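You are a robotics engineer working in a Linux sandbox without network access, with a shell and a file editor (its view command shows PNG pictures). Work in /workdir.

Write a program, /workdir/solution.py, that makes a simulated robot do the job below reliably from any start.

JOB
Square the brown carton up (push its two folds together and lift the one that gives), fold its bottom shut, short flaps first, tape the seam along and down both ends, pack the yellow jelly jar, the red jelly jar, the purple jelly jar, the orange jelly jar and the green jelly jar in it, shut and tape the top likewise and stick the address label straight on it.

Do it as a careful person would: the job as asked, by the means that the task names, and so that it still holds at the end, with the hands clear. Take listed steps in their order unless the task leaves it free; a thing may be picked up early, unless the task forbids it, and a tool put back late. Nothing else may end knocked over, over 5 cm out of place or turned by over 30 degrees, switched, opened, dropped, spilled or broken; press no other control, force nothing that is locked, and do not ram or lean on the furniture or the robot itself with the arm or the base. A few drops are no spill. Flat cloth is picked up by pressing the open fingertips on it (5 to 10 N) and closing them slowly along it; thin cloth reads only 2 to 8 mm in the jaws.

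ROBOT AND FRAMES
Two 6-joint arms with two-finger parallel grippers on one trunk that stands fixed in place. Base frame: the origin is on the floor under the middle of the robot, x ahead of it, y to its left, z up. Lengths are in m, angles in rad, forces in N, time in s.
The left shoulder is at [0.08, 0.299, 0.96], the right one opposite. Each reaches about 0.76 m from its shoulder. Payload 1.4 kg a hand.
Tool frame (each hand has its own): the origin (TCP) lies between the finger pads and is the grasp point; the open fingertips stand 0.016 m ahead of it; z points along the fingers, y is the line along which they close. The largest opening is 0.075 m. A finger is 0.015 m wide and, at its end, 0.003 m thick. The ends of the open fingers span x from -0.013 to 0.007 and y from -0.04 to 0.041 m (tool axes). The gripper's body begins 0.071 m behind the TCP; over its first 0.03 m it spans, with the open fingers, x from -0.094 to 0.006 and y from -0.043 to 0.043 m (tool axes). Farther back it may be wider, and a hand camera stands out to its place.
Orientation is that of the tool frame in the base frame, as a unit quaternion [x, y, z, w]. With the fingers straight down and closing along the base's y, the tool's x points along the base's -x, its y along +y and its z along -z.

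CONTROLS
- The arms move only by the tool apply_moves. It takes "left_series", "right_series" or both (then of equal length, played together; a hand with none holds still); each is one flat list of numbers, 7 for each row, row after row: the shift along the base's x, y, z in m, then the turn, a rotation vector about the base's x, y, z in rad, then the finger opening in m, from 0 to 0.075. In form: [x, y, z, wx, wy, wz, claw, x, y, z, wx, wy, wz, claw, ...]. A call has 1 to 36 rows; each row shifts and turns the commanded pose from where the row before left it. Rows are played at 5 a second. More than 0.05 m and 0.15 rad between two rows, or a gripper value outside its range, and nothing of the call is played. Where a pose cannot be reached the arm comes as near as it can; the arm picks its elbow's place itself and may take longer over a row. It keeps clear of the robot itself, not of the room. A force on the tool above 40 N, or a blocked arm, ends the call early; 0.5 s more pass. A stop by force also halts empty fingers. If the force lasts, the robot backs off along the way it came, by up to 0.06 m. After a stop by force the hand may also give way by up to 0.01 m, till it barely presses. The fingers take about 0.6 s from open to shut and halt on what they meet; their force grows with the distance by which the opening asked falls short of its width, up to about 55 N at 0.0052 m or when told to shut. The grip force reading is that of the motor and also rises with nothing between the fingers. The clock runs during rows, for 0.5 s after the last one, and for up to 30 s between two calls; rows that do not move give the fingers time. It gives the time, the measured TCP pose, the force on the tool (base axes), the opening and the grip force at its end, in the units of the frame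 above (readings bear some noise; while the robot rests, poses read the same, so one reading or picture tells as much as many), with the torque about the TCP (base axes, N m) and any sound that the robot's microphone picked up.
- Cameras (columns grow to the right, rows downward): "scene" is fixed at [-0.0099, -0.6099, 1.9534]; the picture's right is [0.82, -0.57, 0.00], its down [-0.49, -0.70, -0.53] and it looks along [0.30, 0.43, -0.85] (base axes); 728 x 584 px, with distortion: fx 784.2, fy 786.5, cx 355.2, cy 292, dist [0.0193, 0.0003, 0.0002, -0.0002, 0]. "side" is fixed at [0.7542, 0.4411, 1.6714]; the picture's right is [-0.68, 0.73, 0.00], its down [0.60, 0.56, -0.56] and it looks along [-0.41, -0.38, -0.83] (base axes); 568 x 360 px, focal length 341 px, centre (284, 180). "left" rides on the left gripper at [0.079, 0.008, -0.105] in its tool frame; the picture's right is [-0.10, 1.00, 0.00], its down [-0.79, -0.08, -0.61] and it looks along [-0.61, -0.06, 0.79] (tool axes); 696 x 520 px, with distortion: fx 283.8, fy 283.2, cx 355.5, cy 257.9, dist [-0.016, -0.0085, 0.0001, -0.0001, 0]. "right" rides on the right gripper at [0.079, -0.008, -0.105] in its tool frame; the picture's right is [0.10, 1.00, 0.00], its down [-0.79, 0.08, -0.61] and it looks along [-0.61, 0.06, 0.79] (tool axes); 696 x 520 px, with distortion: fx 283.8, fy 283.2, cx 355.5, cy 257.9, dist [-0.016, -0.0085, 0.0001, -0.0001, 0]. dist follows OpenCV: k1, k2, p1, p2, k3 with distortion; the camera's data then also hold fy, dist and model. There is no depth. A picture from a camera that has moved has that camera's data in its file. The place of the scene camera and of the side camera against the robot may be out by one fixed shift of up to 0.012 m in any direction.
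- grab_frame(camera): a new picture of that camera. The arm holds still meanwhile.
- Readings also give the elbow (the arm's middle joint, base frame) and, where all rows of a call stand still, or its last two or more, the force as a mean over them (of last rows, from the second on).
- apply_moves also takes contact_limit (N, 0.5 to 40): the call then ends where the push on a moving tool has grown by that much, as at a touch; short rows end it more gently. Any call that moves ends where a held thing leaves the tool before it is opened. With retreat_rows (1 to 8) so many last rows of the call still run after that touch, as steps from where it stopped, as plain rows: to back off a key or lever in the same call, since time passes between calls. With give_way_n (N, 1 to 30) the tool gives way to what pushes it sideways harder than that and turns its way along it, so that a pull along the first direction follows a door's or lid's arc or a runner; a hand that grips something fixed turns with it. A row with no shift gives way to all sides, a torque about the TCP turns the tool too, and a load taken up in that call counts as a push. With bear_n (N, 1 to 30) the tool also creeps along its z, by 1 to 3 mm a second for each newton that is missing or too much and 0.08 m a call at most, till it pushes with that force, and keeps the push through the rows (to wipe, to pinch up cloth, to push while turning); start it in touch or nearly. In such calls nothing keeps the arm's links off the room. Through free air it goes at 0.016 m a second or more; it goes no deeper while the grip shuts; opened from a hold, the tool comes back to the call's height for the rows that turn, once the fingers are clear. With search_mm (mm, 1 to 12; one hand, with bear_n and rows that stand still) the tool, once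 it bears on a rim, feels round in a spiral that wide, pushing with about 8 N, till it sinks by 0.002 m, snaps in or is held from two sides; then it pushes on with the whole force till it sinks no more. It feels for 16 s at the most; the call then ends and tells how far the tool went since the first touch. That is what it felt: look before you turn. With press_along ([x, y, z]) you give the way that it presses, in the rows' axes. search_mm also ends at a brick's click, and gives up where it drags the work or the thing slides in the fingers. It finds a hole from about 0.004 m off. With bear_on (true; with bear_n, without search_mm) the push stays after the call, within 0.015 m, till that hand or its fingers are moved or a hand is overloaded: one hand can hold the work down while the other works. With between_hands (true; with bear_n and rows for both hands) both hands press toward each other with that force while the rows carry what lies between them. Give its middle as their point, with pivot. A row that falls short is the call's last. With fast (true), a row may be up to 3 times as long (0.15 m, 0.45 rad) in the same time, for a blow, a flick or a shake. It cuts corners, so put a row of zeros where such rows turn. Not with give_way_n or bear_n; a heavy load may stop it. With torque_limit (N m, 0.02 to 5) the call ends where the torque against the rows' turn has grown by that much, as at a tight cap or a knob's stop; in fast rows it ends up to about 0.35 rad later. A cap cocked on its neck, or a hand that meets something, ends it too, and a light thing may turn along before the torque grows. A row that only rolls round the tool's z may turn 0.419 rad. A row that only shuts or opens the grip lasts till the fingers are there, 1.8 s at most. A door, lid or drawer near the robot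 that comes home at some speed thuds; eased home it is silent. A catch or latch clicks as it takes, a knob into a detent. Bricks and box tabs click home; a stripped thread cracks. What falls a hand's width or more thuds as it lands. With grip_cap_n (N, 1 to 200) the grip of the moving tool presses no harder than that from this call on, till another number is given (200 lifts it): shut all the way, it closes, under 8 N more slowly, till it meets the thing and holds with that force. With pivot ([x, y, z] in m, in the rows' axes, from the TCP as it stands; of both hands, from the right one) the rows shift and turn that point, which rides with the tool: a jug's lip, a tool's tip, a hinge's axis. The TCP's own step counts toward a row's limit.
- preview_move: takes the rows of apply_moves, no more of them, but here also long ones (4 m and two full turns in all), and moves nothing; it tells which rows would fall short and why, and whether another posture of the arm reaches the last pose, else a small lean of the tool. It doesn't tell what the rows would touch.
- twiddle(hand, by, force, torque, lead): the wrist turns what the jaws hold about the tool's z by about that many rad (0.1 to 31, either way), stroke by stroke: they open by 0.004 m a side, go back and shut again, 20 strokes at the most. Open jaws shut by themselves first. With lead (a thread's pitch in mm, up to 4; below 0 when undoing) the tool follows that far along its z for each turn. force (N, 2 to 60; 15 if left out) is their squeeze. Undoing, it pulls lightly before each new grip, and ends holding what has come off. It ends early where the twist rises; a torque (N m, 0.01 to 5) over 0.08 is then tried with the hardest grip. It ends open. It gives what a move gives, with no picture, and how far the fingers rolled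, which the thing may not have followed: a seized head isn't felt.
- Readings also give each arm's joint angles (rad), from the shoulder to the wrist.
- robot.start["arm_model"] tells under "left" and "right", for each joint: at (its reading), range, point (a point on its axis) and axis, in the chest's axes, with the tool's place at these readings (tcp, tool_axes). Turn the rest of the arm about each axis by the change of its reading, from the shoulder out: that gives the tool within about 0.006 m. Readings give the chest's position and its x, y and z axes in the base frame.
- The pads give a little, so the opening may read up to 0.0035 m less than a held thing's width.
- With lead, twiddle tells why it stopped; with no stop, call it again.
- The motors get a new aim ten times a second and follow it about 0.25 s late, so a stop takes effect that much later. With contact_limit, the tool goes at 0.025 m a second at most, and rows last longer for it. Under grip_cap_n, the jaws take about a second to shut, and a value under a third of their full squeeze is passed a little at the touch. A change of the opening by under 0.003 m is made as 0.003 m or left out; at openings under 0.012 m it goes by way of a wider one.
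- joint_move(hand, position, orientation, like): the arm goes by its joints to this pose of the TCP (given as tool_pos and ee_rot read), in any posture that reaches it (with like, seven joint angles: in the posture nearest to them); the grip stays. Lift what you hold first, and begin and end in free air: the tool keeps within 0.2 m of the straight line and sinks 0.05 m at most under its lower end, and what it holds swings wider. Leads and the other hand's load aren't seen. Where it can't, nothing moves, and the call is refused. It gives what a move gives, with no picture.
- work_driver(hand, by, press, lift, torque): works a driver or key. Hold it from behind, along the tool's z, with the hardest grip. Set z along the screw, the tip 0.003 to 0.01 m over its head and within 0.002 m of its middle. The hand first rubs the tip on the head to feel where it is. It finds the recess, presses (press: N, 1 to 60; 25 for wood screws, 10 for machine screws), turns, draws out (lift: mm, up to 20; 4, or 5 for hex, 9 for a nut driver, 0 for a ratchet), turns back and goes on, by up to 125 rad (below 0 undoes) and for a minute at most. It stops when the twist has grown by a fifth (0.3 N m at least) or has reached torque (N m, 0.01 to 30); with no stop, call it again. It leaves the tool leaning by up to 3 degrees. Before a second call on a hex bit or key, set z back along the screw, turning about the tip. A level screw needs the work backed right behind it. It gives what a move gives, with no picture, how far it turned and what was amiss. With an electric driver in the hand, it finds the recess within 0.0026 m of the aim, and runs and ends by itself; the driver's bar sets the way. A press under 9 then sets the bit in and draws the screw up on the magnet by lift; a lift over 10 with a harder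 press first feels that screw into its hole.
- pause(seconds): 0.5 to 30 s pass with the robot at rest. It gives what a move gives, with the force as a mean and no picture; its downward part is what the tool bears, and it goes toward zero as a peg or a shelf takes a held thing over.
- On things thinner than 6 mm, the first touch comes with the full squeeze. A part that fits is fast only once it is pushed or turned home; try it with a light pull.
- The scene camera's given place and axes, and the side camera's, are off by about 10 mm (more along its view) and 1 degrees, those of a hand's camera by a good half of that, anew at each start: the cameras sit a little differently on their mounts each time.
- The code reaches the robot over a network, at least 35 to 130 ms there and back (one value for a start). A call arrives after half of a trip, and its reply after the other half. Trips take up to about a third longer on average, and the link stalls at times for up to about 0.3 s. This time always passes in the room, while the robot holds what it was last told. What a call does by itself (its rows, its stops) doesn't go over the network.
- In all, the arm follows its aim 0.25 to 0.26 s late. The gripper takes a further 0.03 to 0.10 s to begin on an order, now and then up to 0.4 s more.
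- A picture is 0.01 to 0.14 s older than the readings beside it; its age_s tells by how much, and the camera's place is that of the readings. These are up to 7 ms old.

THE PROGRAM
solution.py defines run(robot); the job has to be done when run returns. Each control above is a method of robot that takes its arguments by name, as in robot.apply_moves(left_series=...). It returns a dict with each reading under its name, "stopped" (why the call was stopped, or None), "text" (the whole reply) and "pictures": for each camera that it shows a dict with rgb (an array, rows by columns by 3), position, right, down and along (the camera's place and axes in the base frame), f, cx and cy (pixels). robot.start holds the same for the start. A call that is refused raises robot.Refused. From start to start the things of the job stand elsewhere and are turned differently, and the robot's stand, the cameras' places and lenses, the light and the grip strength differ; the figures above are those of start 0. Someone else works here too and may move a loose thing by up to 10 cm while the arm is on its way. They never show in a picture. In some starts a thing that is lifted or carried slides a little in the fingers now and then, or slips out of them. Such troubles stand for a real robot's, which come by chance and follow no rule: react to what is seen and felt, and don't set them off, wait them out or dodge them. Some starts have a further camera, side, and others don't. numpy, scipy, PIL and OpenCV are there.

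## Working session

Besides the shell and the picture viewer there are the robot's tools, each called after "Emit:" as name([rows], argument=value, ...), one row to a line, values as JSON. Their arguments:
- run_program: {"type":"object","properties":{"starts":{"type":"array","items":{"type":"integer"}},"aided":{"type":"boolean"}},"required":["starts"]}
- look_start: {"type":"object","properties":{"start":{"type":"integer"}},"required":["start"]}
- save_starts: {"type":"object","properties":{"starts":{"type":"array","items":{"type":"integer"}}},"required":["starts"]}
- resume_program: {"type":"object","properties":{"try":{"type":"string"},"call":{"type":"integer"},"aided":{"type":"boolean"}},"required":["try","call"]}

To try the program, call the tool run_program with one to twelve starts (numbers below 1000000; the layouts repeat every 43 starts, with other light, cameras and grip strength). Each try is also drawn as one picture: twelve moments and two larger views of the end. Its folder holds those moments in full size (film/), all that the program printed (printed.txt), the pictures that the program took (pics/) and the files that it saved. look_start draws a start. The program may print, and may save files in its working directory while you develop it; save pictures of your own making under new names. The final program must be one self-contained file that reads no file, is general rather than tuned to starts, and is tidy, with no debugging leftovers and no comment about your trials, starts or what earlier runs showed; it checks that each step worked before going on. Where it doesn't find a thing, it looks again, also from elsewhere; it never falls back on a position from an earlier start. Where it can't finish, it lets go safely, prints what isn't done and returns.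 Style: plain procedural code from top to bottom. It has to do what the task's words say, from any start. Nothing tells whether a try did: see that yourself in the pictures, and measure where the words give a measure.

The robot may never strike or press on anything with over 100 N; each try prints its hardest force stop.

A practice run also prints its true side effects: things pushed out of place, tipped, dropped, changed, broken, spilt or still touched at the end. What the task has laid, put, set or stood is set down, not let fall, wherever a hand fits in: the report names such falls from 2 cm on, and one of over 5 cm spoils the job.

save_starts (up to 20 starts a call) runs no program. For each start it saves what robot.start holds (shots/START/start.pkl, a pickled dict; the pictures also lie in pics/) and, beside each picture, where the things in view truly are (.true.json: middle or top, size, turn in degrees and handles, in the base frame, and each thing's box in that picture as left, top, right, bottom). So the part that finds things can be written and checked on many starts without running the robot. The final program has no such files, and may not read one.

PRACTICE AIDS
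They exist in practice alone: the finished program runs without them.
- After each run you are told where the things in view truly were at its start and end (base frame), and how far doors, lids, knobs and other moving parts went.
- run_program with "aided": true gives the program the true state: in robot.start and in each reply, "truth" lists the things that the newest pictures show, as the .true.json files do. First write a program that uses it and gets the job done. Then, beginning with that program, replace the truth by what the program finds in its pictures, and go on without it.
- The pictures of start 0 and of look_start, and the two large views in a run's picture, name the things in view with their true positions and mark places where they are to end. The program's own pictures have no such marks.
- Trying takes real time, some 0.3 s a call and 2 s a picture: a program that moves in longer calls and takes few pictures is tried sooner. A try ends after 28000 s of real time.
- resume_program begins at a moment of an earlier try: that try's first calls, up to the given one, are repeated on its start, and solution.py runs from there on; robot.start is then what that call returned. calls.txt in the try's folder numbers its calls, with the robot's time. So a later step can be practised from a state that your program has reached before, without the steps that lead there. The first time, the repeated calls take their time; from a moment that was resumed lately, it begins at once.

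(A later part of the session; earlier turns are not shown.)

```bash
cd /workdir && ls src dev && wc -l src/*.py && rm -rf runs/137_*/pics && df -h /workdir | tail -1
```

```text
dev:
__pycache__
allq.py
ba.py
ba3.py
blk.py
cam.py
chk1.py
close.py
close2.py
data.py
depth.py
dry.py
ed.py
exp1.py
fallen.py
fit.py
flapscan.py
folds.py
gauge.py
geo.py
grips.py
gunk.py
ho.py
jars.py
kin.py
kp.py
layouts.py
lib.py
lib0.py
lids.py
mont.py
moved.py
ortho.py
post.py
prof.py
quick.py
resid.py
retrack.py
search1.py
search2.py
search3.py
search4.py
search5.py
search6.py
search7.py
sol.sh
solo.sh
steps.sh
straddles.py
strips.py
t.py
t1.py
t2.py
t3.py
t4.py
t5.py
t6.py
test_fallen.py

src:
a_base.py
b_motion.py
c_room.py
d_carton.py
e_see.py
f_find.py
g_plan.py
h_look.py
i_open.py
j_close.py
k_carry.py
l_tape.py
m_turn.py
n_jars.py
o_label.py
p_job.py
   246 src/a_base.py
   314 src/b_motion.py
   110 src/c_room.py
    37 src/d_carton.py
   174 src/e_see.py
   223 src/f_find.py
    65 src/g_plan.py
    84 src/h_look.py
   234 src/i_open.py
   293 src/j_close.py
   109 src/k_carry.py
   276 src/l_tape.py
    45 src/m_turn.py
   218 src/n_jars.py
   108 src/o_label.py
   173 src/p_job.py
  2709 total
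/dev/vda        252G  4.5G   77G   6% /
```

```bash
cd /workdir && cat src/j_close.py
```

```text
# ---------------------------------------------------------------- folding the flaps shut

LEFT_FLAP, RIGHT_FLAP, NEAR_FLAP, FAR_FLAP = range(4)
CREASE_MOMENT, FLAP_REST = (0.31, 0.31, 0.46, 0.46), 50
ACROSS_FLAT, ACROSS_WIDE, ONE_FINGER_DOWN = pointing(90, 33, 90), pointing(90, 25), rot_y(-rad(10)) @ pointing(90, 25)
NEAR_CORNER, STRADDLE, ROOF_FORCE, WEDGED = 0.036, vec(-0.0015, -0.028), 16, 87.5
NEAR_TOUCH, LEFT_TOUCH = (0.06, 0.0, pointing(75, 35, 90)), (0.06, HALF_WIDTH - NEAR_CORNER, ACROSS_FLAT)


def at(u, w, z, R, claw=0.0, push=(0, 0, 0)):
    return on(S.box, (u, w, z), R, claw, push)


def on_flap(flap, angle, r, along, R, claw=0.0, press=0.0, off=0.0):
    """Fingertips on the outside of a flap that stands at this angle, r from its crease; of open jaws, the outer one."""
    out, a, R = (-EX, EX, -EY, EY)[flap], rad(angle), R(angle) if callable(R) else R
    crease = out * HALF_LENGTH - CARD * EZ + along * EY if flap < NEAR_FLAP else out * HALF_WIDTH + along * EX
    face, lies = out * np.cos(a) + EZ * np.sin(a), EZ * np.cos(a) - out * np.sin(a)
    inward = -R[:, 1] * np.sign(R[:, 1] @ out) * claw / 2
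    return at(*crease + r * lies + (0.005 + off) * face + inward, R, claw, -press * face)


def loose_angle(flap):
    """The least angle at which the flap may stand; one that is wedged can spring up to where it rests."""
    return min(S.box.flaps[flap], FLAP_REST)


def before_flap(flap, *touch):
    return on_flap(flap, loose_angle(flap), *touch, off=0.025)


def endwise(angle):
    """The right hand's axes on its flap: flatter than the flap's normal, so that the soft wrist gives way toward the flap's edge."""
    return pointing(188, np.interp(angle, (15, 100), (82, 55)))


def set_flap(flap, angle):
    expect(flaps=np.where(np.arange(4) == flap, angle, S.box.flaps))


def braced(hand, path):
    """The hand's path, and one on which the other hand stays and takes up its level push."""
    p, R, claw, push = S.aim[OTHER[hand]]
    if not busy(OTHER[hand]):
        return {hand: path}
    against = [np.r_[w[3][:2], 0, np.cross(w[0] - p, w[3][:3]) * EZ * holds_flap(OTHER[hand])] for w in path]
    return {hand: path, OTHER[hand]: [(p, R, claw, push * (0, 0, 1, 1, 1, 0) - a) for a in against]}


def fold(hand, flap, *touch, end=90, hold=0, halfway=None):
    """The fingertips follow a flap round its crease; they may then press it down to hold the carton."""
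    start = loose_angle(flap)
    moment, ramp = (CREASE_MOMENT[flap], 15) if start < 10 else (0.85 * CREASE_MOMENT[flap], 35)
    move(hand, on_flap(flap, start, *touch, off=0.012), on_flap(flap, start, *touch, off=-0.002), speed=0.06)
    angles = np.linspace(start, end, 9)[1:]
    way = [on_flap(flap, a, *touch, press=moment / touch[0] * np.clip((a - start) / ramp, 0, 1)) for a in angles]
    for k in (0, 2, 4, 6):
        if halfway and k == 4:
            halfway()
        move_both(braced(hand, way[k:k + 2]), speed=0.04)
        if np.linalg.norm(where(hand)[0] - S.aim[hand][0]) > 0.035:
            raise Trouble("a flap did not fold")
        S.bent[flap] = max(S.bent[flap], angles[k + 1])
    if hold:
        push_with(hand, -hold * EZ)
        settle(hand, within=0.004, most=4)
    note("fold", flap, tip_in(S.box, hand) * 1000, tsum())
    set_flap(flap, end)
    if hold and not -0.006 < tip_in(S.box, hand)[2] < 0.014:
        raise Trouble("a long flap does not lie level under the fingers")


def unfold(hand, flap, *touch):
    """Lets the flap spring up, and stops clear of it."""
    S.trim[hand] = np.zeros(6)
    move(hand, on_flap(flap, FLAP_REST, *touch, off=0.015), speed=0.06)
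    set_flap(flap, FLAP_REST)


def square_up():
    """While the right hand holds the far wall, the left one pushes the left flap round till the corners are square."""
    def pusher(skew, off, press):
        a = rad(skew)
        out = vec(-np.sin(a), np.cos(a), 0)
        return on(squared, vec(-HALF_LENGTH - NEAR_CORNER * np.cos(a), HALF_WIDTH - NEAR_CORNER * np.sin(a), 0.058) + off * out, ACROSS_FLAT, 0.0, -press * out)

    skew = S.box.skew
    squared = frame(S.box.middle + S.box.axes @ (HALF_WIDTH * vec(np.cos(rad(skew)), np.sin(rad(skew)) - 1, 0)), S.box.axes)
    travel(LEFT, pusher(skew, 0.04, 0))
    move(LEFT, pusher(skew, 0.006, 0), pusher((skew + 85) / 2, 0.006, 2), pusher(85, 0.006, 2), speed=0.05)
    expect(x=squared.middle[0], y=squared.middle[1], skew=90)


def pinch_flap(hand, flap, u, r, R, outward=0):
    """Takes a long flap between the jaws, r from its crease, and holds it as it stands or some degrees farther out."""
    def grip(angle, claw):
        side, skew = (1 if flap == FAR_FLAP else -1), rad(S.box.skew)
        crease, bent = vec(u + side * HALF_WIDTH * np.cos(skew), side * (HALF_WIDTH * np.sin(skew) + CARD / 2), 0), rot_x(side * rad(angle))
        return at(*crease + bent @ (r * EZ + R @ TIP), bent @ R, claw)

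    for _ in range(3):
        angle = S.box.flaps[flap] - outward
        travel(hand, backed(grip(angle, 0.04), 0.05))
        move(hand, grip(angle, 0.04), speed=0.08)
        settle(hand, within=0.003)
        close(hand)
        if holds_flap(hand):
            return
        let_go_of_flap(hand)
        see_carton(0.01, 4, 3, 6)
    raise Trouble("a flap was missed")


def let_go_of_flap(hand):
    ease(hand)
    move(hand, *[pose(hand, claw=0.02)] * 3)
    shift(hand, -0.07 * S.aim[hand][1][:, 2], speed=0.08)


def hold_far_flap(to_bend):
    """To be bent, the flap is taken by its right end, so flat that the hand rolls past the near flap."""
    by_end = 0.091 if S.box.under < 45 else 0.1, 0.052, pointing(180, 70)
    if not holds_flap(RIGHT):
        pinch_flap(RIGHT, FAR_FLAP, *(by_end if to_bend else (0.025, FLAP - 0.017, pointing(180, 40))))


def draw_into_place(bent=False):
    """If the standing carton is off the working place, the right hand draws it there by the far flap; of a bent one it lets go."""
    for _ in range(2):
        goal, yaw = working_place(S.box.skew)
        if np.linalg.norm((goal - S.box.middle)[:2]) < 0.014 and abs(yaw - S.box.yaw) < 4.5:
            break
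        note("draw")
        hold_far_flap(bent)
        (p, R), Q = where(RIGHT), rot_z(rad(yaw - S.box.yaw))
        move(RIGHT, pose(RIGHT, goal + Q @ (p - S.box.middle * (1, 1, 0)), Q @ R), speed=0.04)
        settle(RIGHT, within=0.003, most=4)
        expect(x=goal[0], y=goal[1], yaw=yaw)
        if bent:
            let_go_of_flap(RIGHT)
        see_carton(0.008, 3, 2, 4)


def bend_left_flap():
    """The right hand holds the far flap meanwhile."""
    fold(LEFT, LEFT_FLAP, *LEFT_TOUCH, end=100)
    unfold(LEFT, LEFT_FLAP, 0.055, 0.02, ACROSS_FLAT)
    shift(LEFT, 0.05 * EZ)
    see_carton(0.008, 3, 2, (8, 3, 3, 3))


def hold_near_flap():
    pinch_flap(LEFT, NEAR_FLAP, -0.05, 0.066, pointing(90, 4, -90), 5)


def change_holding_hand():
    """The far flap is left leaning outward, or its end would catch the right flap's corner."""
    hold_near_flap()
    if S.box.flaps[FAR_FLAP] > -3:
        turn_far_flap(-14 - 0.8 * max(S.box.flaps[FAR_FLAP], 0))
        set_flap(FAR_FLAP, -3)
    let_go_of_flap(RIGHT)
    see_carton(0.005, 2, 2, (5, 3, 3, 3))


def keep_right_flap_down():
    push_with(RIGHT, -5.5 * EZ)
    settle(RIGHT, within=0.002, most=3, in_depth=True)


def fold_right_flap():
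    """The left hand holds the near flap meanwhile. The flap wedges the corners square; the right hand ends keeping it level."""
    touch = 0.062, NEAR_CORNER - HALF_WIDTH, endwise
    travel(RIGHT, before_flap(RIGHT_FLAP, *touch))
    fold(RIGHT, RIGHT_FLAP, *touch, end=100)
    middle = S.box.middle + S.box.axes[:, 0] * HALF_WIDTH * (np.cos(rad(WEDGED)) - np.cos(rad(S.box.skew)))
    expect(x=middle[0], y=middle[1], skew=WEDGED)
    touch = 0.04, 0.005, pointing(188, 68)
    unfold(RIGHT, RIGHT_FLAP, *touch)
    fold(RIGHT, RIGHT_FLAP, *touch, end=88)
    keep_right_flap_down()
    note("kept", tip_in(S.box, RIGHT) * 1000, force(RIGHT), terr(S.box), tsum())


def straddling():
    """The left hand with one short flap under each finger."""
    return at(*S.straddle, -0.003, ACROSS_WIDE, WIDE, (0, 0, -4.2))


def short_of_straddle():
    return S.straddle[0] - tip_in(S.box, LEFT)[0]


def slide_to_straddle():
    """The left hand slides along its flap, in small steps so as not to slip off it, and then sets its other finger down."""
    lead = 0
    for _ in range(8):
        move(LEFT, *[at(*S.straddle + (lead, 0), 0.005, ONE_FINGER_DOWN, WIDE, (0, 0, -3.2))] * 2, speed=0.02)
        if short_of_straddle() < 0.0012:
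            see_carton(0.006, 2, 0, 2)
            if short_of_straddle() < 0.0025:
                break
        lead += min(0.7 * short_of_straddle(), 0.003)
    note("slid", tip_in(S.box, LEFT) * 1000, lead * 1000, tip_in(S.box, RIGHT) * 1000, terr(S.box), tsum())
    move(LEFT, straddling(), speed=0.02)


def right_flap_is_held():
    """If it is not, it lifts the right hand as soon as that stops pushing."""
    ease(RIGHT)
    note("eased", miss(RIGHT)[2] * 1000, tsum())
    return miss(RIGHT)[2] > -0.004


def straddle_short_flaps():
    """The left hand folds its flap and slides on till it holds the right one too; the empty carton gives way a little."""
    S.straddle = STRADDLE + (0.002 * (S.box.under < 45) + (0, 0.002, -0.002)[S.attempt % 3], 0)
    let_go_of_flap(LEFT)
    touch = 0.065, STRADDLE[1], ONE_FINGER_DOWN, WIDE
    travel(LEFT, before_flap(LEFT_FLAP, *touch))
    see_carton(0.005, 2, 1, (6, 4, 2, 2))
    fold(LEFT, LEFT_FLAP, *touch, end=92)
    slide_to_straddle()
    while not right_flap_is_held() and S.straddle[0] < 0.007:
        keep_right_flap_down()
        S.straddle = S.straddle + (0.003, 0)
        slide_to_straddle()
    move(RIGHT, at(0.11, 0, 0.02, pointing(188, 68)), at(0.15, 0.02, 0.06, pointing(180, 68), 0.04), speed=0.07)
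    expect(flaps=[96, 96, *S.box.flaps[2:]])
    see_carton(0.005, 2, 0, 2)
    note("straddle", tip_in(S.box, LEFT) * 1000, terr(S.box), tsum())
    if abs(short_of_straddle()) > 0.007:
        raise Trouble("the fingers do not hold both short flaps")


def press_short_flaps():
    """They lie under the bent far flap already; the left hand comes down on them from above."""
    travel(LEFT, at(*S.straddle - (0, 0.02), 0.06, ACROSS_WIDE, WIDE))
    move(LEFT, at(*S.straddle, 0.02, ACROSS_WIDE, WIDE), speed=0.04)
    settle(LEFT)
    move(LEFT, straddling(), speed=0.02)
    expect(flaps=[96, 96, *S.box.flaps[2:]])


def turn_far_flap(angle):
    """The right hand, which grips the far flap, bends it about its crease."""
    (p, R), crease, u = where(RIGHT), S.box.middle + HALF_WIDTH * S.box.axes[:, 1], S.box.axes[:, 0]
    push, by = S.aim[RIGHT][3] * (1, 1, 0, 0, 0, 1) + np.r_[-2 * EZ, 0.35 * np.sign(angle) * u], angle - S.box.flaps[FAR_FLAP]
    for a in np.linspace(0, rad(by), 2 + int(abs(by) / 22))[1:]:
        move(RIGHT, (crease + turn(u * a) @ (p - crease), turn(u * a) @ R, 0.0, push), speed=0.04)
        S.bent[FAR_FLAP] = max(S.bent[FAR_FLAP], angle - by + np.degrees(a))
        note("far", miss(RIGHT)[:3] * 1000, round(opening(RIGHT) * 1000, 1))
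        if not holds_flap(RIGHT) or np.linalg.norm(miss(RIGHT)[:3]) > 0.012:
            raise Trouble("the far flap is jammed")
    set_flap(FAR_FLAP, angle)


def fold_near_flap(halfway=None):
    travel(LEFT, before_flap(NEAR_FLAP, *NEAR_TOUCH))
    fold(LEFT, NEAR_FLAP, *NEAR_TOUCH, hold=15, halfway=halfway)


def bend_long_flaps():
    """The far flap keeps the short ones down till the near one is over them, and then makes way for it."""
    hold_far_flap(True)
    move(LEFT, straddling(), speed=0.02)
    turn_far_flap(47 if S.bent[FAR_FLAP] and S.attempt % 2 else 56)
    ease(LEFT)
    move(LEFT, *[at(*S.straddle - (0, w), z, ACROSS_WIDE, WIDE) for w, z in ((0, 0.01), (0.02, 0.05), (0.04, 0.1))], speed=0.06)
    fold_near_flap(lambda: turn_far_flap(42))
    let_go_of_flap(RIGHT)
    expect(flaps=[90, 90, 90, 27])
    see_carton(0.005, 2, 0, (0, 0, 3, 6))


def shut_far_flap():
    touch = 0.058, 0.07, pointing(205, 50)
    travel(RIGHT, before_flap(FAR_FLAP, *touch))
    fold(RIGHT, FAR_FLAP, *touch, hold=14)


def shut_near_flap():
    """The left hand ends holding both long flaps down near the left end, and the right one lets go."""
    touch = 0.056, -0.065, pointing(90, 8, -90), 0.036
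    travel(LEFT, before_flap(NEAR_FLAP, *touch))
    see_carton(0.005, 2, 0, (0, 0, 6, 3))
    fold(LEFT, NEAR_FLAP, *touch, hold=ROOF_FORCE)
    if busy(RIGHT):
        ease(RIGHT)
        shift(RIGHT, S.box.axes @ (0.04, 0.02, 0.06), speed=0.06)
    see_carton(0.005, 2)
```

```bash
cd /workdir && cat src/p_job.py
```

```text
# ---------------------------------------------------------------- after a trouble

def back_off(hand):
    """Takes the hand off the work; it lets go of all but a thing that it carries."""
    if S.grip[hand] and not (holds_gun(hand) or holds_jar(hand) or S.grip[hand].name == LABEL):
        S.things[S.grip[hand].name] = S.taken_from[S.grip[hand].name]
        unhold(hand)
    ease(hand)
    if not S.grip[hand] and holds(hand, -1, 1):
        move(hand, *[pose(hand, claw=opening(hand) + 0.015)] * 3)
    p, R = where(hand)
    inside = S.box and S.box.stance == STANDING and (abs(tip_in(S.box, hand)[:2]) < (HALF_LENGTH, HALF_WIDTH)).all()
    if inside or S.grip[hand]:
        shift(hand, max(0.08, S.box.middle[2] + 0.13 - p[2]) * EZ, speed=0.08)
    else:
        shift(hand, 0.06 * unit(EZ - 2 * R[:, 2]), speed=0.08)


def put_back(hand):
    if S.grip[hand].name == GUN:
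        put_gun_back()
    elif S.grip[hand].name in JARS:
        stand_jar(hand, S.taken_from[S.grip[hand].name].p)
    elif S.grip[hand].name != LABEL:
        put_jar(hand, S.taken_from[S.grip[hand].name].p, S.taken_from[S.grip[hand].name].R)


def withdraw():
    """Empties the hands and takes them out of the way, as far as that can be done."""
    for hand in HANDS:
        with suppress(Trouble):
            back_off(hand)
    for hand in sorted(HANDS, key=lambda h: bool(S.grip[h])):
        with suppress(Trouble):
            if S.grip[hand]:
                put_back(hand)
            rest(hand)


def short_flaps_covered():
    return S.box.flaps[NEAR_FLAP] > 15 or S.box.flaps[FAR_FLAP] > 22


def see_carton_anew():
    """Bent flaps that no tape holds have sprung half way up, but the short ones may be wedged, or lie under the long ones."""
    loose = S.box.stance == STANDING and not S.tape_holds
    if loose:
        expect(flaps=S.bent * (0.7, 0.7, 0.5, 0.5))
    see_carton(0.015, 6, 8 * (S.box.skew > 10), vec(14, 14, 10, 10) * loose)
    if loose and short_flaps_covered():
        expect(flaps=[86, 86, *S.box.flaps[2:]])
        see_carton(0.005, 2, 2, (0, 0, 4, 4))


def persist(step, *arguments):
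    """Does a step; after a trouble it takes the hands away, looks at the carton again and tries anew."""
    for S.attempt in range(7):
        try:
            if S.attempt and S.box:
                see_carton_anew()
            return step(*arguments)
        except (Trouble, ValueError) as trouble:
            print(f"{step.__name__.replace('_', ' ')}: {trouble}")
            withdraw()
    raise Trouble("a step failed again and again")


# ---------------------------------------------------------------- the job

def square_carton():
    if S.box.skew < 25:
        clear_the_way()
        open_up()
    if S.box.stance == LYING:
        stand_up()


def fold_short_flaps():
    hold_far_flap(False)
    if S.box.skew < 80:
        square_up()
    else:
        travel(LEFT, before_flap(LEFT_FLAP, *LEFT_TOUCH))
        see_carton(0.005, 2)
    bend_left_flap()
    draw_into_place()
    change_holding_hand()
    fold_right_flap()
    straddle_short_flaps()


def fold_shut():
    """Goes on from wherever the flaps stand."""
    if not S.tape_holds:
        covered = short_flaps_covered()
        draw_into_place(covered)
        if not covered:
            fold_short_flaps()
        elif S.box.flaps[NEAR_FLAP] < 15:
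            press_short_flaps()
        if S.box.flaps[NEAR_FLAP] < 35:
            bend_long_flaps()
        else:
            fold_near_flap()
        shut_far_flap()
        unfold(LEFT, NEAR_FLAP, *NEAR_TOUCH)
    shut_near_flap()


def shut_and_tape():
    if RIGHT in S.untaped:
        put_gun_back()
        fold_shut()
        tape_right_half()
        S.untaped.remove(RIGHT)
        lift_off(LEFT)
        rest(LEFT)
    if LEFT in S.untaped:
        tape_left_half()
        S.untaped.remove(LEFT)
        rest(RIGHT)
    put_gun_back()
    rest(RIGHT)
    expect(flaps=[90] * 4)
    see_carton(0.005, 2, 2)
    S.untaped = {hand for hand in HANDS if tape_missing(hand)}
    if S.untaped:
        raise Trouble("the tape does not cover the seam")


def turn_over():
    if S.box.under < 45:
        push_away()
        tip_over()
    if S.box.stance == LYING:
        stand_up()
        let_go_of_flap(RIGHT)
    if S.box.under < 45:
        raise Trouble("the carton is still upside down")
    S.untaped, S.tape_holds, S.bent = set(HANDS), False, np.zeros(4)
    expect(flaps=[0] * 4, skew=90)
    rest(RIGHT)


def stick_label():
    if not (S.grip[LEFT] or S.label_on):
        push_away()
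        push_to_the_left()
        turn_for_label()
        make_room_for_label()
        take_label()
    if not S.label_on:
        lay_label()
    wipe_label()


STEPS = [("finding the things", survey), ("squaring the carton up", square_carton), ("shutting and taping the bottom", shut_and_tape),
         ("turning the carton over", turn_over), *[(f"packing the {name} jar", pack_jar, name) for name in JARS],
         ("shutting and taping the top", shut_and_tape), ("sticking the label on", stick_label)]


def run(robot):
    begin(robot)
    for done, (title, *step) in enumerate(STEPS):
        note("STEP", done, title)
        try:
            persist(*step)
        except Trouble:
            print("Not done: " + ", ".join(title for title, *_ in STEPS[done:]))
            return
    print("The carton is packed, taped and labelled.")
```

```bash
cd /workdir && cat src/a_base.py src/b_motion.py
```

```text
from contextlib import suppress
from types import SimpleNamespace

import cv2
import numpy as np
from scipy import ndimage
from scipy.linalg import block_diag
from scipy.optimize import least_squares
from scipy.sparse import coo_matrix
from scipy.sparse.csgraph import connected_components
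from scipy.spatial.distance import cdist
from scipy.spatial.transform import Rotation

LEFT, RIGHT, SCENE = "left", "right", "scene"
HANDS = (LEFT, RIGHT)
SIDE, OTHER = {LEFT: 1.0, RIGHT: -1.0}, {LEFT: RIGHT, RIGHT: LEFT}
EX, EY, EZ = np.eye(3)
rad = np.radians


# ---------------------------------------------------------------- small geometry

def vec(*values):
    return np.array(values, float)


def unit(v):
    return np.asarray(v, float) / np.linalg.norm(v)


def turn(rotvec):
    return Rotation.from_rotvec(rotvec).as_matrix()


def rotvec(R):
    return Rotation.from_matrix(R).as_rotvec()


def rot_x(a):
    c, s = np.cos(a), np.sin(a)
    return np.array([[1, 0, 0], [0, c, -s], [0, s, c]])


def rot_y(a):
    c, s = np.cos(a), np.sin(a)
    return np.array([[c, 0, s], [0, 1, 0], [-s, 0, c]])


def rot_z(a):
    c, s = np.cos(a), np.sin(a)
    return np.array([[c, -s, 0], [s, c, 0], [0, 0, 1]])


def yaw_of(R):
    return np.degrees(np.arctan2(R[1, 0], R[0, 0]))


def tool_axes(z, x):
    """Tool orientation with the fingers along z and the camera's side toward x."""
    z = unit(z)
    x = unit(np.asarray(x, float) - z * np.dot(x, z))
    return np.column_stack([x, np.cross(z, x), z])


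def pointing(yaw=0.0, tilt=0.0, roll=0.0):
    """Fingers down, tilted outward along the heading yaw, then rolled (degrees)."""
    return rot_z(rad(yaw)) @ rot_y(-rad(tilt)) @ np.diag([-1.0, 1.0, -1.0]) @ rot_z(-rad(roll))


# ---------------------------------------------------------------- arm kinematics
# Joints: base yaw, shoulder, elbow, wrist pitch, wrist yaw, roll.

ARM_BASE = {LEFT: vec(0.06, 0.3, 0.96), RIGHT: vec(0.06, -0.3, 0.96)}
SHOULDER, UPPER_ARM, FOREARM, WRIST = 0.02, 0.264, vec(0.245, 0, 0.06), 0.074
WRIST_TO_TCP = vec(0.044, 0, 0.1663)
TOOL_AT_ZERO = rot_y(np.pi / 2)
JOINT_LOW = vec(-2.5, -1.536, 0.035, -1.536, -1.536, -2.059)
JOINT_HIGH = vec(2.5, 2.059, 3.054, 1.536, 1.536, 2.059)
BACKLASH = rad([0.135, 0, 0, 0, 0.03, 0.035])
STIFFNESS, LEVERS = vec(80, 80, 80, 10, 10, 10), vec(0.6, 0.6, 0.55, 0.26, 0.19, 0.08)
FLEX = rad([0.03, 0.03, 0.025, 0.25, 0.65, 0.3])
MOST_GIVE, STRETCHED = 0.095, 0.54
WIDE, TIP, NO_PUSH, NO_LOAD = 0.075, vec(0, 0, 0.016), np.zeros(6), (0.0, np.zeros(3))


def links(hand, q):
    """Shoulder, elbow and wrist with the axes of the links that follow them, then the tool's pose."""
    A = rot_z(q[0])
    shoulder, upper = ARM_BASE[hand] + A[:, 0] * SHOULDER, A @ rot_y(q[1])
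    elbow, fore = shoulder + upper[:, 2] * UPPER_ARM, upper @ rot_y(q[2] - np.pi / 2)
    wrist, last = elbow + fore @ FOREARM, fore @ rot_y(q[3])
    R = last @ rot_z(q[4]) @ rot_x(q[5]) @ TOOL_AT_ZERO
    return (shoulder, upper), (elbow, fore), (wrist, last), (wrist + last[:, 0] * WRIST + R @ WRIST_TO_TCP, R)


def forward(hand, q):
    return links(hand, q)[3]


def inverse(hand, p, R):
    """Joint angles for a pose, and by how much the arm could still stretch."""
    w = p - R @ WRIST_TO_TCP - ARM_BASE[hand]
    yaw = np.arctan2(w[1], w[0])
    M = rot_z(-yaw) @ R @ TOOL_AT_ZERO.T
    side = np.arcsin(np.clip(M[1, 0], -1, 1))
    pitch = (np.arctan2(-M[2, 0], M[0, 0]) + np.pi / 2) % (2 * np.pi) - np.pi / 2
    N = (rot_y(pitch) @ rot_z(side)).T @ M
    out = np.hypot(w[0], w[1]) - WRIST * np.cos(pitch) - SHOULDER
    up = w[2] + WRIST * np.sin(pitch)
    a, b, d = UPPER_ARM, np.linalg.norm(FOREARM), np.hypot(out, up)
    shoulder = np.pi / 2 - np.arctan2(up, out) - np.arccos(np.clip((a * a + d * d - b * b) / (2 * a * d), -1, 1))
    elbow = np.arccos(np.clip((d * d - a * a - b * b) / (2 * a * b), -1, 1)) + np.arctan2(FOREARM[2], FOREARM[0])
    q = vec(yaw, shoulder, elbow, pitch - shoulder - elbow + np.pi / 2, side, np.arctan2(N[2, 1], N[1, 1]))
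    return q, a + b - d


def joint_readings(hand, reply):
    j, s = reply[hand + "_joint angles"], SIDE[hand]
    return vec(-s * j[0], j[1], j[3], j[4], s * (j[5] - np.pi / 2), -s * j[6])


def sag(q):
    """How far the links hang behind their motors under the arm's own weight."""
    forearm = q[1] + q[2] - np.pi / 2
    pitch = forearm + q[3]
    on_yaw = -0.48 * np.sin(pitch) * np.sin(q[4])
    on_pitch = np.cos(pitch) * (1.14 + 0.48 * np.cos(q[4]))
    on_elbow = on_pitch + 20.3 * (rot_y(forearm) @ FOREARM)[0]
    on_shoulder = on_elbow + 8.5 * np.sin(q[1])
    return rad([0, 0.3 + 0.03 * on_shoulder, 0.15 + 0.025 * on_elbow, 0.25 * on_pitch + 0.15 * np.tanh(on_pitch / 0.03),
                0.65 * on_yaw + 0.06 * np.tanh(on_yaw / 0.03), 0])


# ---------------------------------------------------------------- cameras

def lens(picture):
    K = np.array([[picture["f"], 0, picture["cx"]], [0, picture.get("fy", picture["f"]), picture["cy"]], [0, 0, 1]])
    return K, np.array(picture.get("dist", np.zeros(5)), float)


def camera_axes(picture):
    return Rotation.from_matrix(np.column_stack([picture["right"], picture["down"], picture["along"]])).as_matrix()


def normalised(picture, pixels):
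    K, dist = lens(picture)
    xy = cv2.undistortPoints(np.asarray(pixels, float).reshape(-1, 1, 2), K, dist).reshape(-1, 2)
    return np.column_stack([xy, np.ones(len(xy))])


def features(picture):
    grey = cv2.createCLAHE(2.0, (6, 6)).apply(cv2.cvtColor(picture["rgb"], cv2.COLOR_RGB2GRAY))
    mask = np.full(grey.shape, 255, np.uint8)
    fingers = np.array([[-105, -55], [-55, -55], [-60, 100], [50, 100], [45, -55], [95, -55],
                        [235, 110], [205, 400], [-235, 400], [-255, 110]])
    cv2.fillPoly(mask, [(fingers * picture["f"] / 284 + [picture["cx"], picture["cy"]]).astype(np.int32)], 0)
    points, descriptors = cv2.SIFT_create(1800, contrastThreshold=0.02).detectAndCompute(grey, mask)
    if len(points) < 10:
        return np.zeros((0, 3)), np.zeros((0, 128), np.float32)
    return normalised(picture, [k.pt for k in points]), np.sqrt(descriptors / descriptors.sum(1, keepdims=True))


def matches(a, b):
    """Index pairs of the features that two pictures share and that fit one rigid motion."""
    if min(len(a[0]), len(b[0])) < 10:
        return []
    likeness = a[1] @ b[1].T
    rows, best = np.arange(len(likeness)), likeness.argmax(1)
    mutual = likeness.argmax(0)[best] == rows
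    first = likeness[rows, best].copy()
    likeness[rows, best] = 0
    keep = np.flatnonzero(mutual & (1 - first < 0.6 * (1 - likeness.max(1))))
    if len(keep) < 15:
        return []
    _, fits = cv2.findEssentialMat(a[0][keep, :2], b[0][best[keep], :2], np.eye(3), cv2.RANSAC, 0.999, 0.003, 400)
    if fits is None or fits.sum() < 12:
        return []
    return [(k, best[k]) for k in keep[fits[:, 0] > 0]]


def tracks(views):
    """For each feature seen in several views: its ray in each view, and which views show it."""
    found = [features(v) for v in views]
    first = np.cumsum([0] + [len(f[0]) for f in found])
    links = np.array([(first[i] + a, first[j] + b) for i in range(len(views)) for j in range(i)
                      for a, b in matches(found[i], found[j])], int).reshape(-1, 2)
    count, track = connected_components(coo_matrix((np.ones(len(links)), links.T), (first[-1], first[-1])), False)
    view = np.repeat(np.arange(len(views)), np.diff(first))
    rays, seen = np.ones((count, len(views), 3)), np.zeros((count, len(views)), int)
    rays[track, view] = np.vstack([f[0] for f in found])
    np.add.at(seen, (track, view), 1)
    keep = (seen.max(1) == 1) & (seen.sum(1) >= 2)
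    return rays[keep], seen[keep] > 0


def hand_camera_pose(view, errors):
    """True place and axes of a hand's camera, given that arm's twelve errors."""
    q = view["joints"]
    p, R = forward(view["hand"], q + sag(q) + view["slack"] + errors[:6])
    return p + R @ (view["mount"][0] + errors[6:9]), R @ turn(errors[9:12]) @ view["mount"][1]


def solve_errors(views):
    """Bundle adjustment: the joint offsets and camera mounts under which all shared features line up."""
    n = len(views)
    rays, seen = tracks(views)
    spread = np.r_[np.tile(np.r_[rad([2, 0.2, 0.2, 4, 4, 3]), [0.004] * 3, rad([0.5] * 3)], 2),
                   np.tile([0.0003] * 3 + [0.001] * 3, n)]

    def poses(x):
        out = [hand_camera_pose(v, x[:12] if v["hand"] == LEFT else x[12:24]) for v in views]
        own = x[24:].reshape(n, 6)
        return np.array([c for c, _ in out]) + own[:, :3], turn(own[:, 3:]) @ np.array([A for _, A in out])

    x = np.zeros(len(spread))
    for step, scale in enumerate(np.repeat([20, 8, 3, 1.5, 1.0, 0.7, 0.7], 4)):
        place, axes = poses(x)
        if step <= 16 and step % 4 == 0:
            d = np.einsum("nij,pnj->pni", axes, rays / np.linalg.norm(rays, axis=2, keepdims=True))
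            across = (np.eye(3) - d[..., None] * d[..., None, :]) * seen[..., None, None]
            points = np.linalg.solve(across.sum(1) + 1e-9 * np.eye(3), (across @ place[..., None]).sum(1))[..., 0]
        offset = points[:, None] - place
        local = np.einsum("nji,pnj->pni", axes, offset)
        depth = np.maximum(local[..., 2:], 0.05)
        miss = 284 * (local[..., :2] / depth - rays[..., :2])
        size = np.linalg.norm(miss, axis=2)
        ahead = ~(seen & (local[..., 2] < 0.08)).any(1, keepdims=True)
        w = seen * ahead / np.hypot(scale, size)
        by_point = 284 * (w[..., None] / depth)[..., None] * (
            axes.transpose(0, 2, 1)[:, :2] - (local[..., :2] / depth)[..., None] * axes[:, None, :, 2])
        by_pose = np.concatenate([-by_point, np.cross(by_point, offset[:, :, None])], 3)
        miss *= w[..., None]
        slack = np.linalg.inv(np.einsum("pnki,pnkj->pij", by_point, by_point) + 0.25 * np.eye(3))
        shared = np.einsum("pnki,pnkj->pnij", by_pose, by_point).reshape(len(rays), 6 * n, 3)
        pull = np.einsum("pnki,pnk->pi", by_point, miss)
        H = block_diag(*np.einsum("pnki,pnkj->nij", by_pose, by_pose)) - np.tensordot(shared @ slack, shared, ([0, 2], [0, 2]))
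        g = np.einsum("pnki,pnk->ni", by_pose, miss).ravel() - np.einsum("pai,pi->a", shared @ slack, pull)
        chain = np.eye(6 * n, len(x), 24)
        for k in range(24):
            p, A = poses(x + 1e-5 * (np.arange(len(x)) == k))
            chain[:, k] = np.column_stack([p - place, rotvec(A @ axes.transpose(0, 2, 1))]).ravel() / 1e-5
        H = chain.T @ H @ chain + np.diag(spread ** -2)
        dx = -np.linalg.solve(H, chain.T @ g + x / spread ** 2)
        x += dx
        points -= np.einsum("pij,pj->pi", slack, pull + np.einsum("pai,a->pi", shared, chain @ dx))
    return {LEFT: x[:12], RIGHT: x[12:24]}


# ---------------------------------------------------------------- moving the arms
# Poses are given as they truly are; the arm's errors are taken out on the way to the robot.

S = SimpleNamespace()


class Trouble(Exception):
    """A step did not work."""


def begin(robot):
    S.robot, S.reply, S.box, S.things = robot, robot.start, None, {}
    S.errors = {LEFT: np.zeros(12), RIGHT: np.zeros(12), SCENE: np.zeros(6)}
    S.joints = {h: joint_readings(h, S.reply) for h in HANDS}
    S.slack = {h: np.zeros(6) for h in HANDS}
    S.trim = {h: np.zeros(6) for h in HANDS}
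    S.load = {h: NO_LOAD for h in HANDS}
    S.held = {h: balls() for h in HANDS}
    S.grip = {h: None for h in HANDS}
    S.adrift, S.swaying, S.heard, S.taken_from = set(), False, "", {}
    S.packed, S.untaped, S.tape_holds = {h: [] for h in HANDS}, set(HANDS), False
    S.bent, S.straddle, S.label_on, S.gun_place, S.attempt = np.zeros(4), STRADDLE, False, None, 0
    S.aim = {h: (None, None, WIDE, NO_PUSH) for h in HANDS}
    S.command = {h: read_pose(h) for h in HANDS}
    S.aim = {h: (*where(h), min(opening(h), WIDE), NO_PUSH) for h in HANDS}


def call(name, **arguments):
    if name == "grab_frame" and S.swaying:
        call("pause", seconds=0.5)
    try:
        reply = getattr(S.robot, name)(**arguments)
    except S.robot.Refused as refusal:
        raise Trouble(f"the robot refused a call ({refusal})")
    S.swaying = name in ("apply_moves", "joint_move")
    S.heard += str(reply.get("heard", ""))
    S.reply = {**S.reply, **reply} if name == "grab_frame" else reply
    for h in HANDS:
        q = joint_readings(h, S.reply)
        S.slack[h] = np.clip(S.slack[h] - (q - S.joints[h]), -BACKLASH, BACKLASH)
        S.joints[h] = q
    return reply


def read_pose(hand):
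    return np.array(S.reply[hand + "_tool_pos"]), Rotation.from_quat(S.reply[hand + "_ee_rot"]).as_matrix()


def where(hand):
    q = S.joints[hand]
    return forward(hand, q + sag(q) + S.slack[hand] + S.errors[hand][:6] - FLEX * torques(hand, q, S.aim[hand][3]))


def opening(hand):
    return S.reply[hand + "_opening"]


def holds(hand, least, most):
    return least < opening(hand) < most and S.reply[hand + "_gripper_force"] > 10


def holds_flap(hand):
    return holds(hand, 0.001, 0.007)


def busy(hand):
    return S.grip[hand] or S.aim[hand][3].any() or holds_flap(hand)


def force(hand):
    return np.array(S.reply.get(hand + "_mean force", S.reply[hand + "_ft_force"]))


def motor_angles(hand, p, R):
    q, stretch = inverse(hand, p, R)
    return q - sag(q) - S.errors[hand][:6], stretch


def limits(hand, margin=0.0):
    """The motors' least and greatest angles; a joint that lies beyond its reading meets its stop early."""
    offset = 1.4 * S.errors[hand][:6]
    return JOINT_LOW + margin - np.minimum(offset, 0), JOINT_HIGH - margin - np.maximum(offset, 0)


def reserve(hand, p, R):
    """Least distance of any joint from its limit at this pose; below zero it is out of reach."""
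    (q, stretch), (low, high) = motor_angles(hand, p, R), limits(hand)
    return min((q - low).min(), (high - q).min(), 8 * stretch)


def reachable(hand, waypoint):
    """The waypoint, turned about the fingertips or the held thing as far as the joints' limits need it."""
    p, R, *rest = waypoint
    if reserve(hand, p, R) > 0.03:
        return waypoint
    spot = S.grip[hand].p if S.grip[hand] else TIP
    low, high = limits(hand, 0.04)
    low[2] = STRETCHED

    def reached(q):
        return forward(hand, q + sag(q) + S.errors[hand][:6])

    def shortfall(q):
        place, axes = reached(q)
        return np.r_[place - p + (axes - R) @ spot, 0.01 * rotvec(axes @ R.T)]

    best = least_squares(shortfall, np.clip(motor_angles(hand, p, R)[0], low, high), bounds=(low, high))
    if np.linalg.norm(best.fun) > 0.012:
        raise Trouble(f"a place is out of the {hand} arm's reach")
    return *reached(best.x), *rest


def jacobian(hand, q):
    """Motion of the fingertips and turn of the hand per joint."""
    p, R = forward(hand, q)
    moved = [forward(hand, q + 1e-5 * d) for d in np.eye(6)]
    return np.column_stack([np.r_[p1 - p + (R1 - R) @ TIP, rotvec(R1 @ R.T)] for p1, R1 in moved]) / 1e-5


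def torques(hand, q, push):
    """What the joints exert to push with the fingertips and to bear the hand's load."""
    weight, middle = S.load[hand]
    lever = forward(hand, q)[1] @ (middle - TIP)
    return jacobian(hand, q).T @ (push + weight * np.r_[EZ, np.cross(lever, EZ)])


def command_for(hand, p, R, push):
    """The pose to command so that the soft arm rests at p, R while it exerts push."""
    q = motor_angles(hand, p, R)[0]
    if push.any() or S.load[hand][0]:
        give = torques(hand, q, push) * (1 / STIFFNESS + FLEX)
        q = q + give / max(1, np.linalg.norm(jacobian(hand, q)[:3] @ give) / MOST_GIVE)
    return forward(hand, np.clip(q + S.trim[hand], JOINT_LOW, JOINT_HIGH))


def pose(hand, p=None, R=None, claw=None, push=None):
    """A waypoint; what is left out stays as the hand is aimed now."""
    if push is not None and len(push) == 3:
        push = np.r_[push, 0, 0, 0]
    return tuple(old if new is None else new for old, new in zip(S.aim[hand], (p, R, claw, push)))


def blend(a, b, share):
    return a[0] + share * (b[0] - a[0]), turn(share * rotvec(b[1] @ a[1].T)) @ a[1]


def between(a, b, share):
    return *blend(a, b, share), b[2], a[3] + share * (b[3] - a[3])


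def rows_along(paths, speed):
    """Rows for hands that pass their waypoints together, at speed m/s."""
    rows, last = {h: [] for h in paths}, {h: S.aim[h] for h in paths}
    for k in range(max(map(len, paths.values()))):
        goal = {h: reachable(h, path[min(k, len(path) - 1)]) for h, path in paths.items()}
        count = max(max(np.linalg.norm(goal[h][0] - last[h][0]) / (speed / 5), np.linalg.norm(goal[h][3] - last[h][3]) / 3,
                        np.linalg.norm(rotvec(goal[h][1] @ last[h][1].T)) / min(0.13, 0.05 + speed / 2)) for h in paths)
        count = max(1, int(np.ceil(count - 1e-6)))
        for h in paths:
            rows[h] += [between(last[h], goal[h], (i + 1) / count) for i in range(count)]
        last = goal
    return rows


def aim_here(hand):
    """Aims the hand where it is, and gives the command that keeps it there."""
    S.trim[hand], S.aim[hand] = np.zeros(6), (*where(hand), S.aim[hand][2], NO_PUSH)
    return command_for(hand, *S.aim[hand][:2], NO_PUSH)


def command_anew(hand, p, R):
    """In free air: makes this the robot's commanded pose, whatever that was; tells if it could."""
    with suppress(Trouble):
        call("joint_move", hand=hand, position=p.tolist(), orientation=Rotation.from_matrix(R).as_quat().tolist())
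        S.command[hand] = p, R
        return True
    return False


def only_sagged(stopped, last_row):
    """After a move the robot may take the sag under a carried thing for a blocked arm, and let it sink; then it is lifted again."""
    for hand in HANDS:
        if S.grip[hand] and f"row {last_row} ({hand} hand): the arm was blocked;" in stopped and off_aim(hand) < 0.08:
            note("sagged", hand, off_aim(hand))
            S.adrift.add(OTHER[hand])
            S.command[OTHER[hand]] = read_pose(OTHER[hand])
            return command_anew(hand, *S.command[hand])
    return False


def play(rows):
    for first in range(0, len(next(iter(rows.values()))), 36):
        series, commands = {}, {}
        for h in rows:
            commands[h], numbers = [S.command[h]], []
            for p, R, claw, push in rows[h][first:first + 36]:
                (p0, R0), (p1, R1) = commands[h][-1], command_for(h, p, R, push)
                share = 1 / max(1, np.linalg.norm(p1 - p0) / 0.049, np.linalg.norm(rotvec(R1 @ R0.T)) / 0.148)
                shift, spin = share * (p1 - p0), share * rotvec(R1 @ R0.T)
                commands[h].append((p0 + shift, turn(spin) @ R0))
                numbers += [*shift, *spin, np.clip(claw, 0, WIDE)]
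            series[h + "_series"] = [float(v) for v in numbers]
        stopped = call("apply_moves", **series)["stopped"]
        for h in rows:
            S.command[h], S.aim[h] = commands[h][-1], rows[h][:first + 36][-1]
            if any(key.startswith(h + " hand out of reach") for key in S.reply):
                S.adrift.add(h)
                stopped = stopped or (off_aim(h) > 0.025 and "out of reach")
        if stopped and not only_sagged(stopped, len(numbers) // 7):
            for h in HANDS:
                S.adrift.add(h)
                S.command[h] = aim_here(h)
            raise Trouble(f"a move was stopped ({stopped})")


def move_both(paths, speed=0.2):
    play(rows_along(paths, speed))


def together(*steps, speed):
    move_both({h: [step[h] for step in steps] for h in HANDS}, speed)


def move(hand, *path, speed=0.2):
    move_both({hand: path}, speed)


def push_with(hand, push):
    move(hand, pose(hand, push=push))


def shift(hand, by, claw=None, speed=0.2):
    move(hand, pose(hand, S.aim[hand][0] + by, claw=claw), speed=speed)


def miss(hand, in_depth=False):
    """By how much the fingertips and the hand's turn fall short of their aim; along its push only if in_depth."""
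    (p, R), (goal, axes, _, push) = where(hand), S.aim[hand]
    short = goal - p + (axes - R) @ TIP
    if push[:3].any() and not in_depth:
        short -= unit(push[:3]) * (short @ unit(push[:3]))
    return np.r_[short, rotvec(axes @ R.T)]


def off_aim(hand, in_depth=False):
    return np.linalg.norm(miss(hand, in_depth) * (1, 1, 1, 0.1, 0.1, 0.1))


def settle(*hands, within=0.0015, most=6, in_depth=False):
    """Nudges the motors, with up to most newtons, until friction and load no longer keep the hands off their aims."""
    for _ in range(5):
        off = [h for h in hands if off_aim(h, in_depth) > within]
        if not off:
            return
        for h in off:
            J = jacobian(h, S.joints[h])
            trim = S.trim[h] + 0.8 * np.linalg.solve(J.T @ J + 1e-5 * np.eye(6), J.T @ miss(h, in_depth))
            S.trim[h] = trim / max(1, np.max(abs(trim * STIFFNESS) / (most * LEVERS)))
        move_both({h: [S.aim[h]] * 2 for h in off})


def ease(*hands):
    """The hands stay, but push no more."""
    for hand in hands:
        S.trim[hand] = np.zeros(6)
    move_both({h: [pose(h, push=NO_PUSH)] * 2 for h in hands})


def look(camera, picture=None):
    """A picture with what is needed to place it."""
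    view = dict(picture or call("grab_frame", camera=camera)["pictures"][camera], hand=camera)
    view["smooth"] = cv2.GaussianBlur(view["rgb"].astype(np.float32), (0, 0), 0.7)
    view["arms"] = np.vstack([pose_balls(h, (*where(h), opening(h))) for h in HANDS if h != camera])
    if camera in HANDS:
        q = S.joints[camera]
        p, R = forward(camera, q)
        view.update(joints=q, slack=S.slack[camera] - FLEX * torques(camera, q, S.aim[camera][3]), claw=opening(camera),
                    mount=(R.T @ (view["position"] - p), R.T @ camera_axes(view)))
    return place_view(view)


def place_view(view):
    errors = S.errors[view["hand"]]
    if view["hand"] in HANDS:
        view["place"], view["axes"] = hand_camera_pose(view, errors)
    else:
        view["place"], view["axes"] = view["position"] + errors[:3], turn(errors[3:]) @ camera_axes(view)
    view["free"] = free_pixels(view)
    return view


# x, y, z of the left hand, its tilt outward, its lean and its roll; the right hand mirrors them.
SURVEY = [(0.29, 0.42, 1.00, -8, 0, -35), (0.29, 0.44, 0.95, 25, -15, 10), (0.43, 0.34, 1.04, 30, -15, -50),
          (0.35, 0.24, 0.95, 35, -35, -90), (0.39, 0.15, 0.97, 10, -30, -70), (0.47, 0.20, 1.02, 27, -5, 80),
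          (0.37, 0.27, 0.93, 25, -10, 70), (0.24, 0.23, 0.95, 50, 25, 80), (0.30, 0.22, 1.02, 5, 10, 0)]


def survey_pose(hand, x, y, z, tilt, lean, roll):
    s = SIDE[hand]
    R = rot_z(np.arctan2(s * (y - 0.3), x - 0.06)) @ rot_y(-rad(tilt)) @ rot_x(rad(s * lean)) @ pointing() @ rot_z(rad(s * roll))
    return vec(x, s * y, z), R, WIDE, NO_PUSH


def calibrate():
    """Looks over the table from many sides and learns the arms' errors from the pictures."""
    views = [look(h, S.robot.start["pictures"][h]) for h in HANDS]
    for entry in SURVEY:
        move_both({h: [survey_pose(h, *entry)] * 2 for h in HANDS})
        views += [look(h) for h in HANDS]
    S.errors.update(solve_errors(views))
    S.aim = {h: (*where(h), WIDE, NO_PUSH) for h in HANDS}
    return [place_view(v) for v in views]
```

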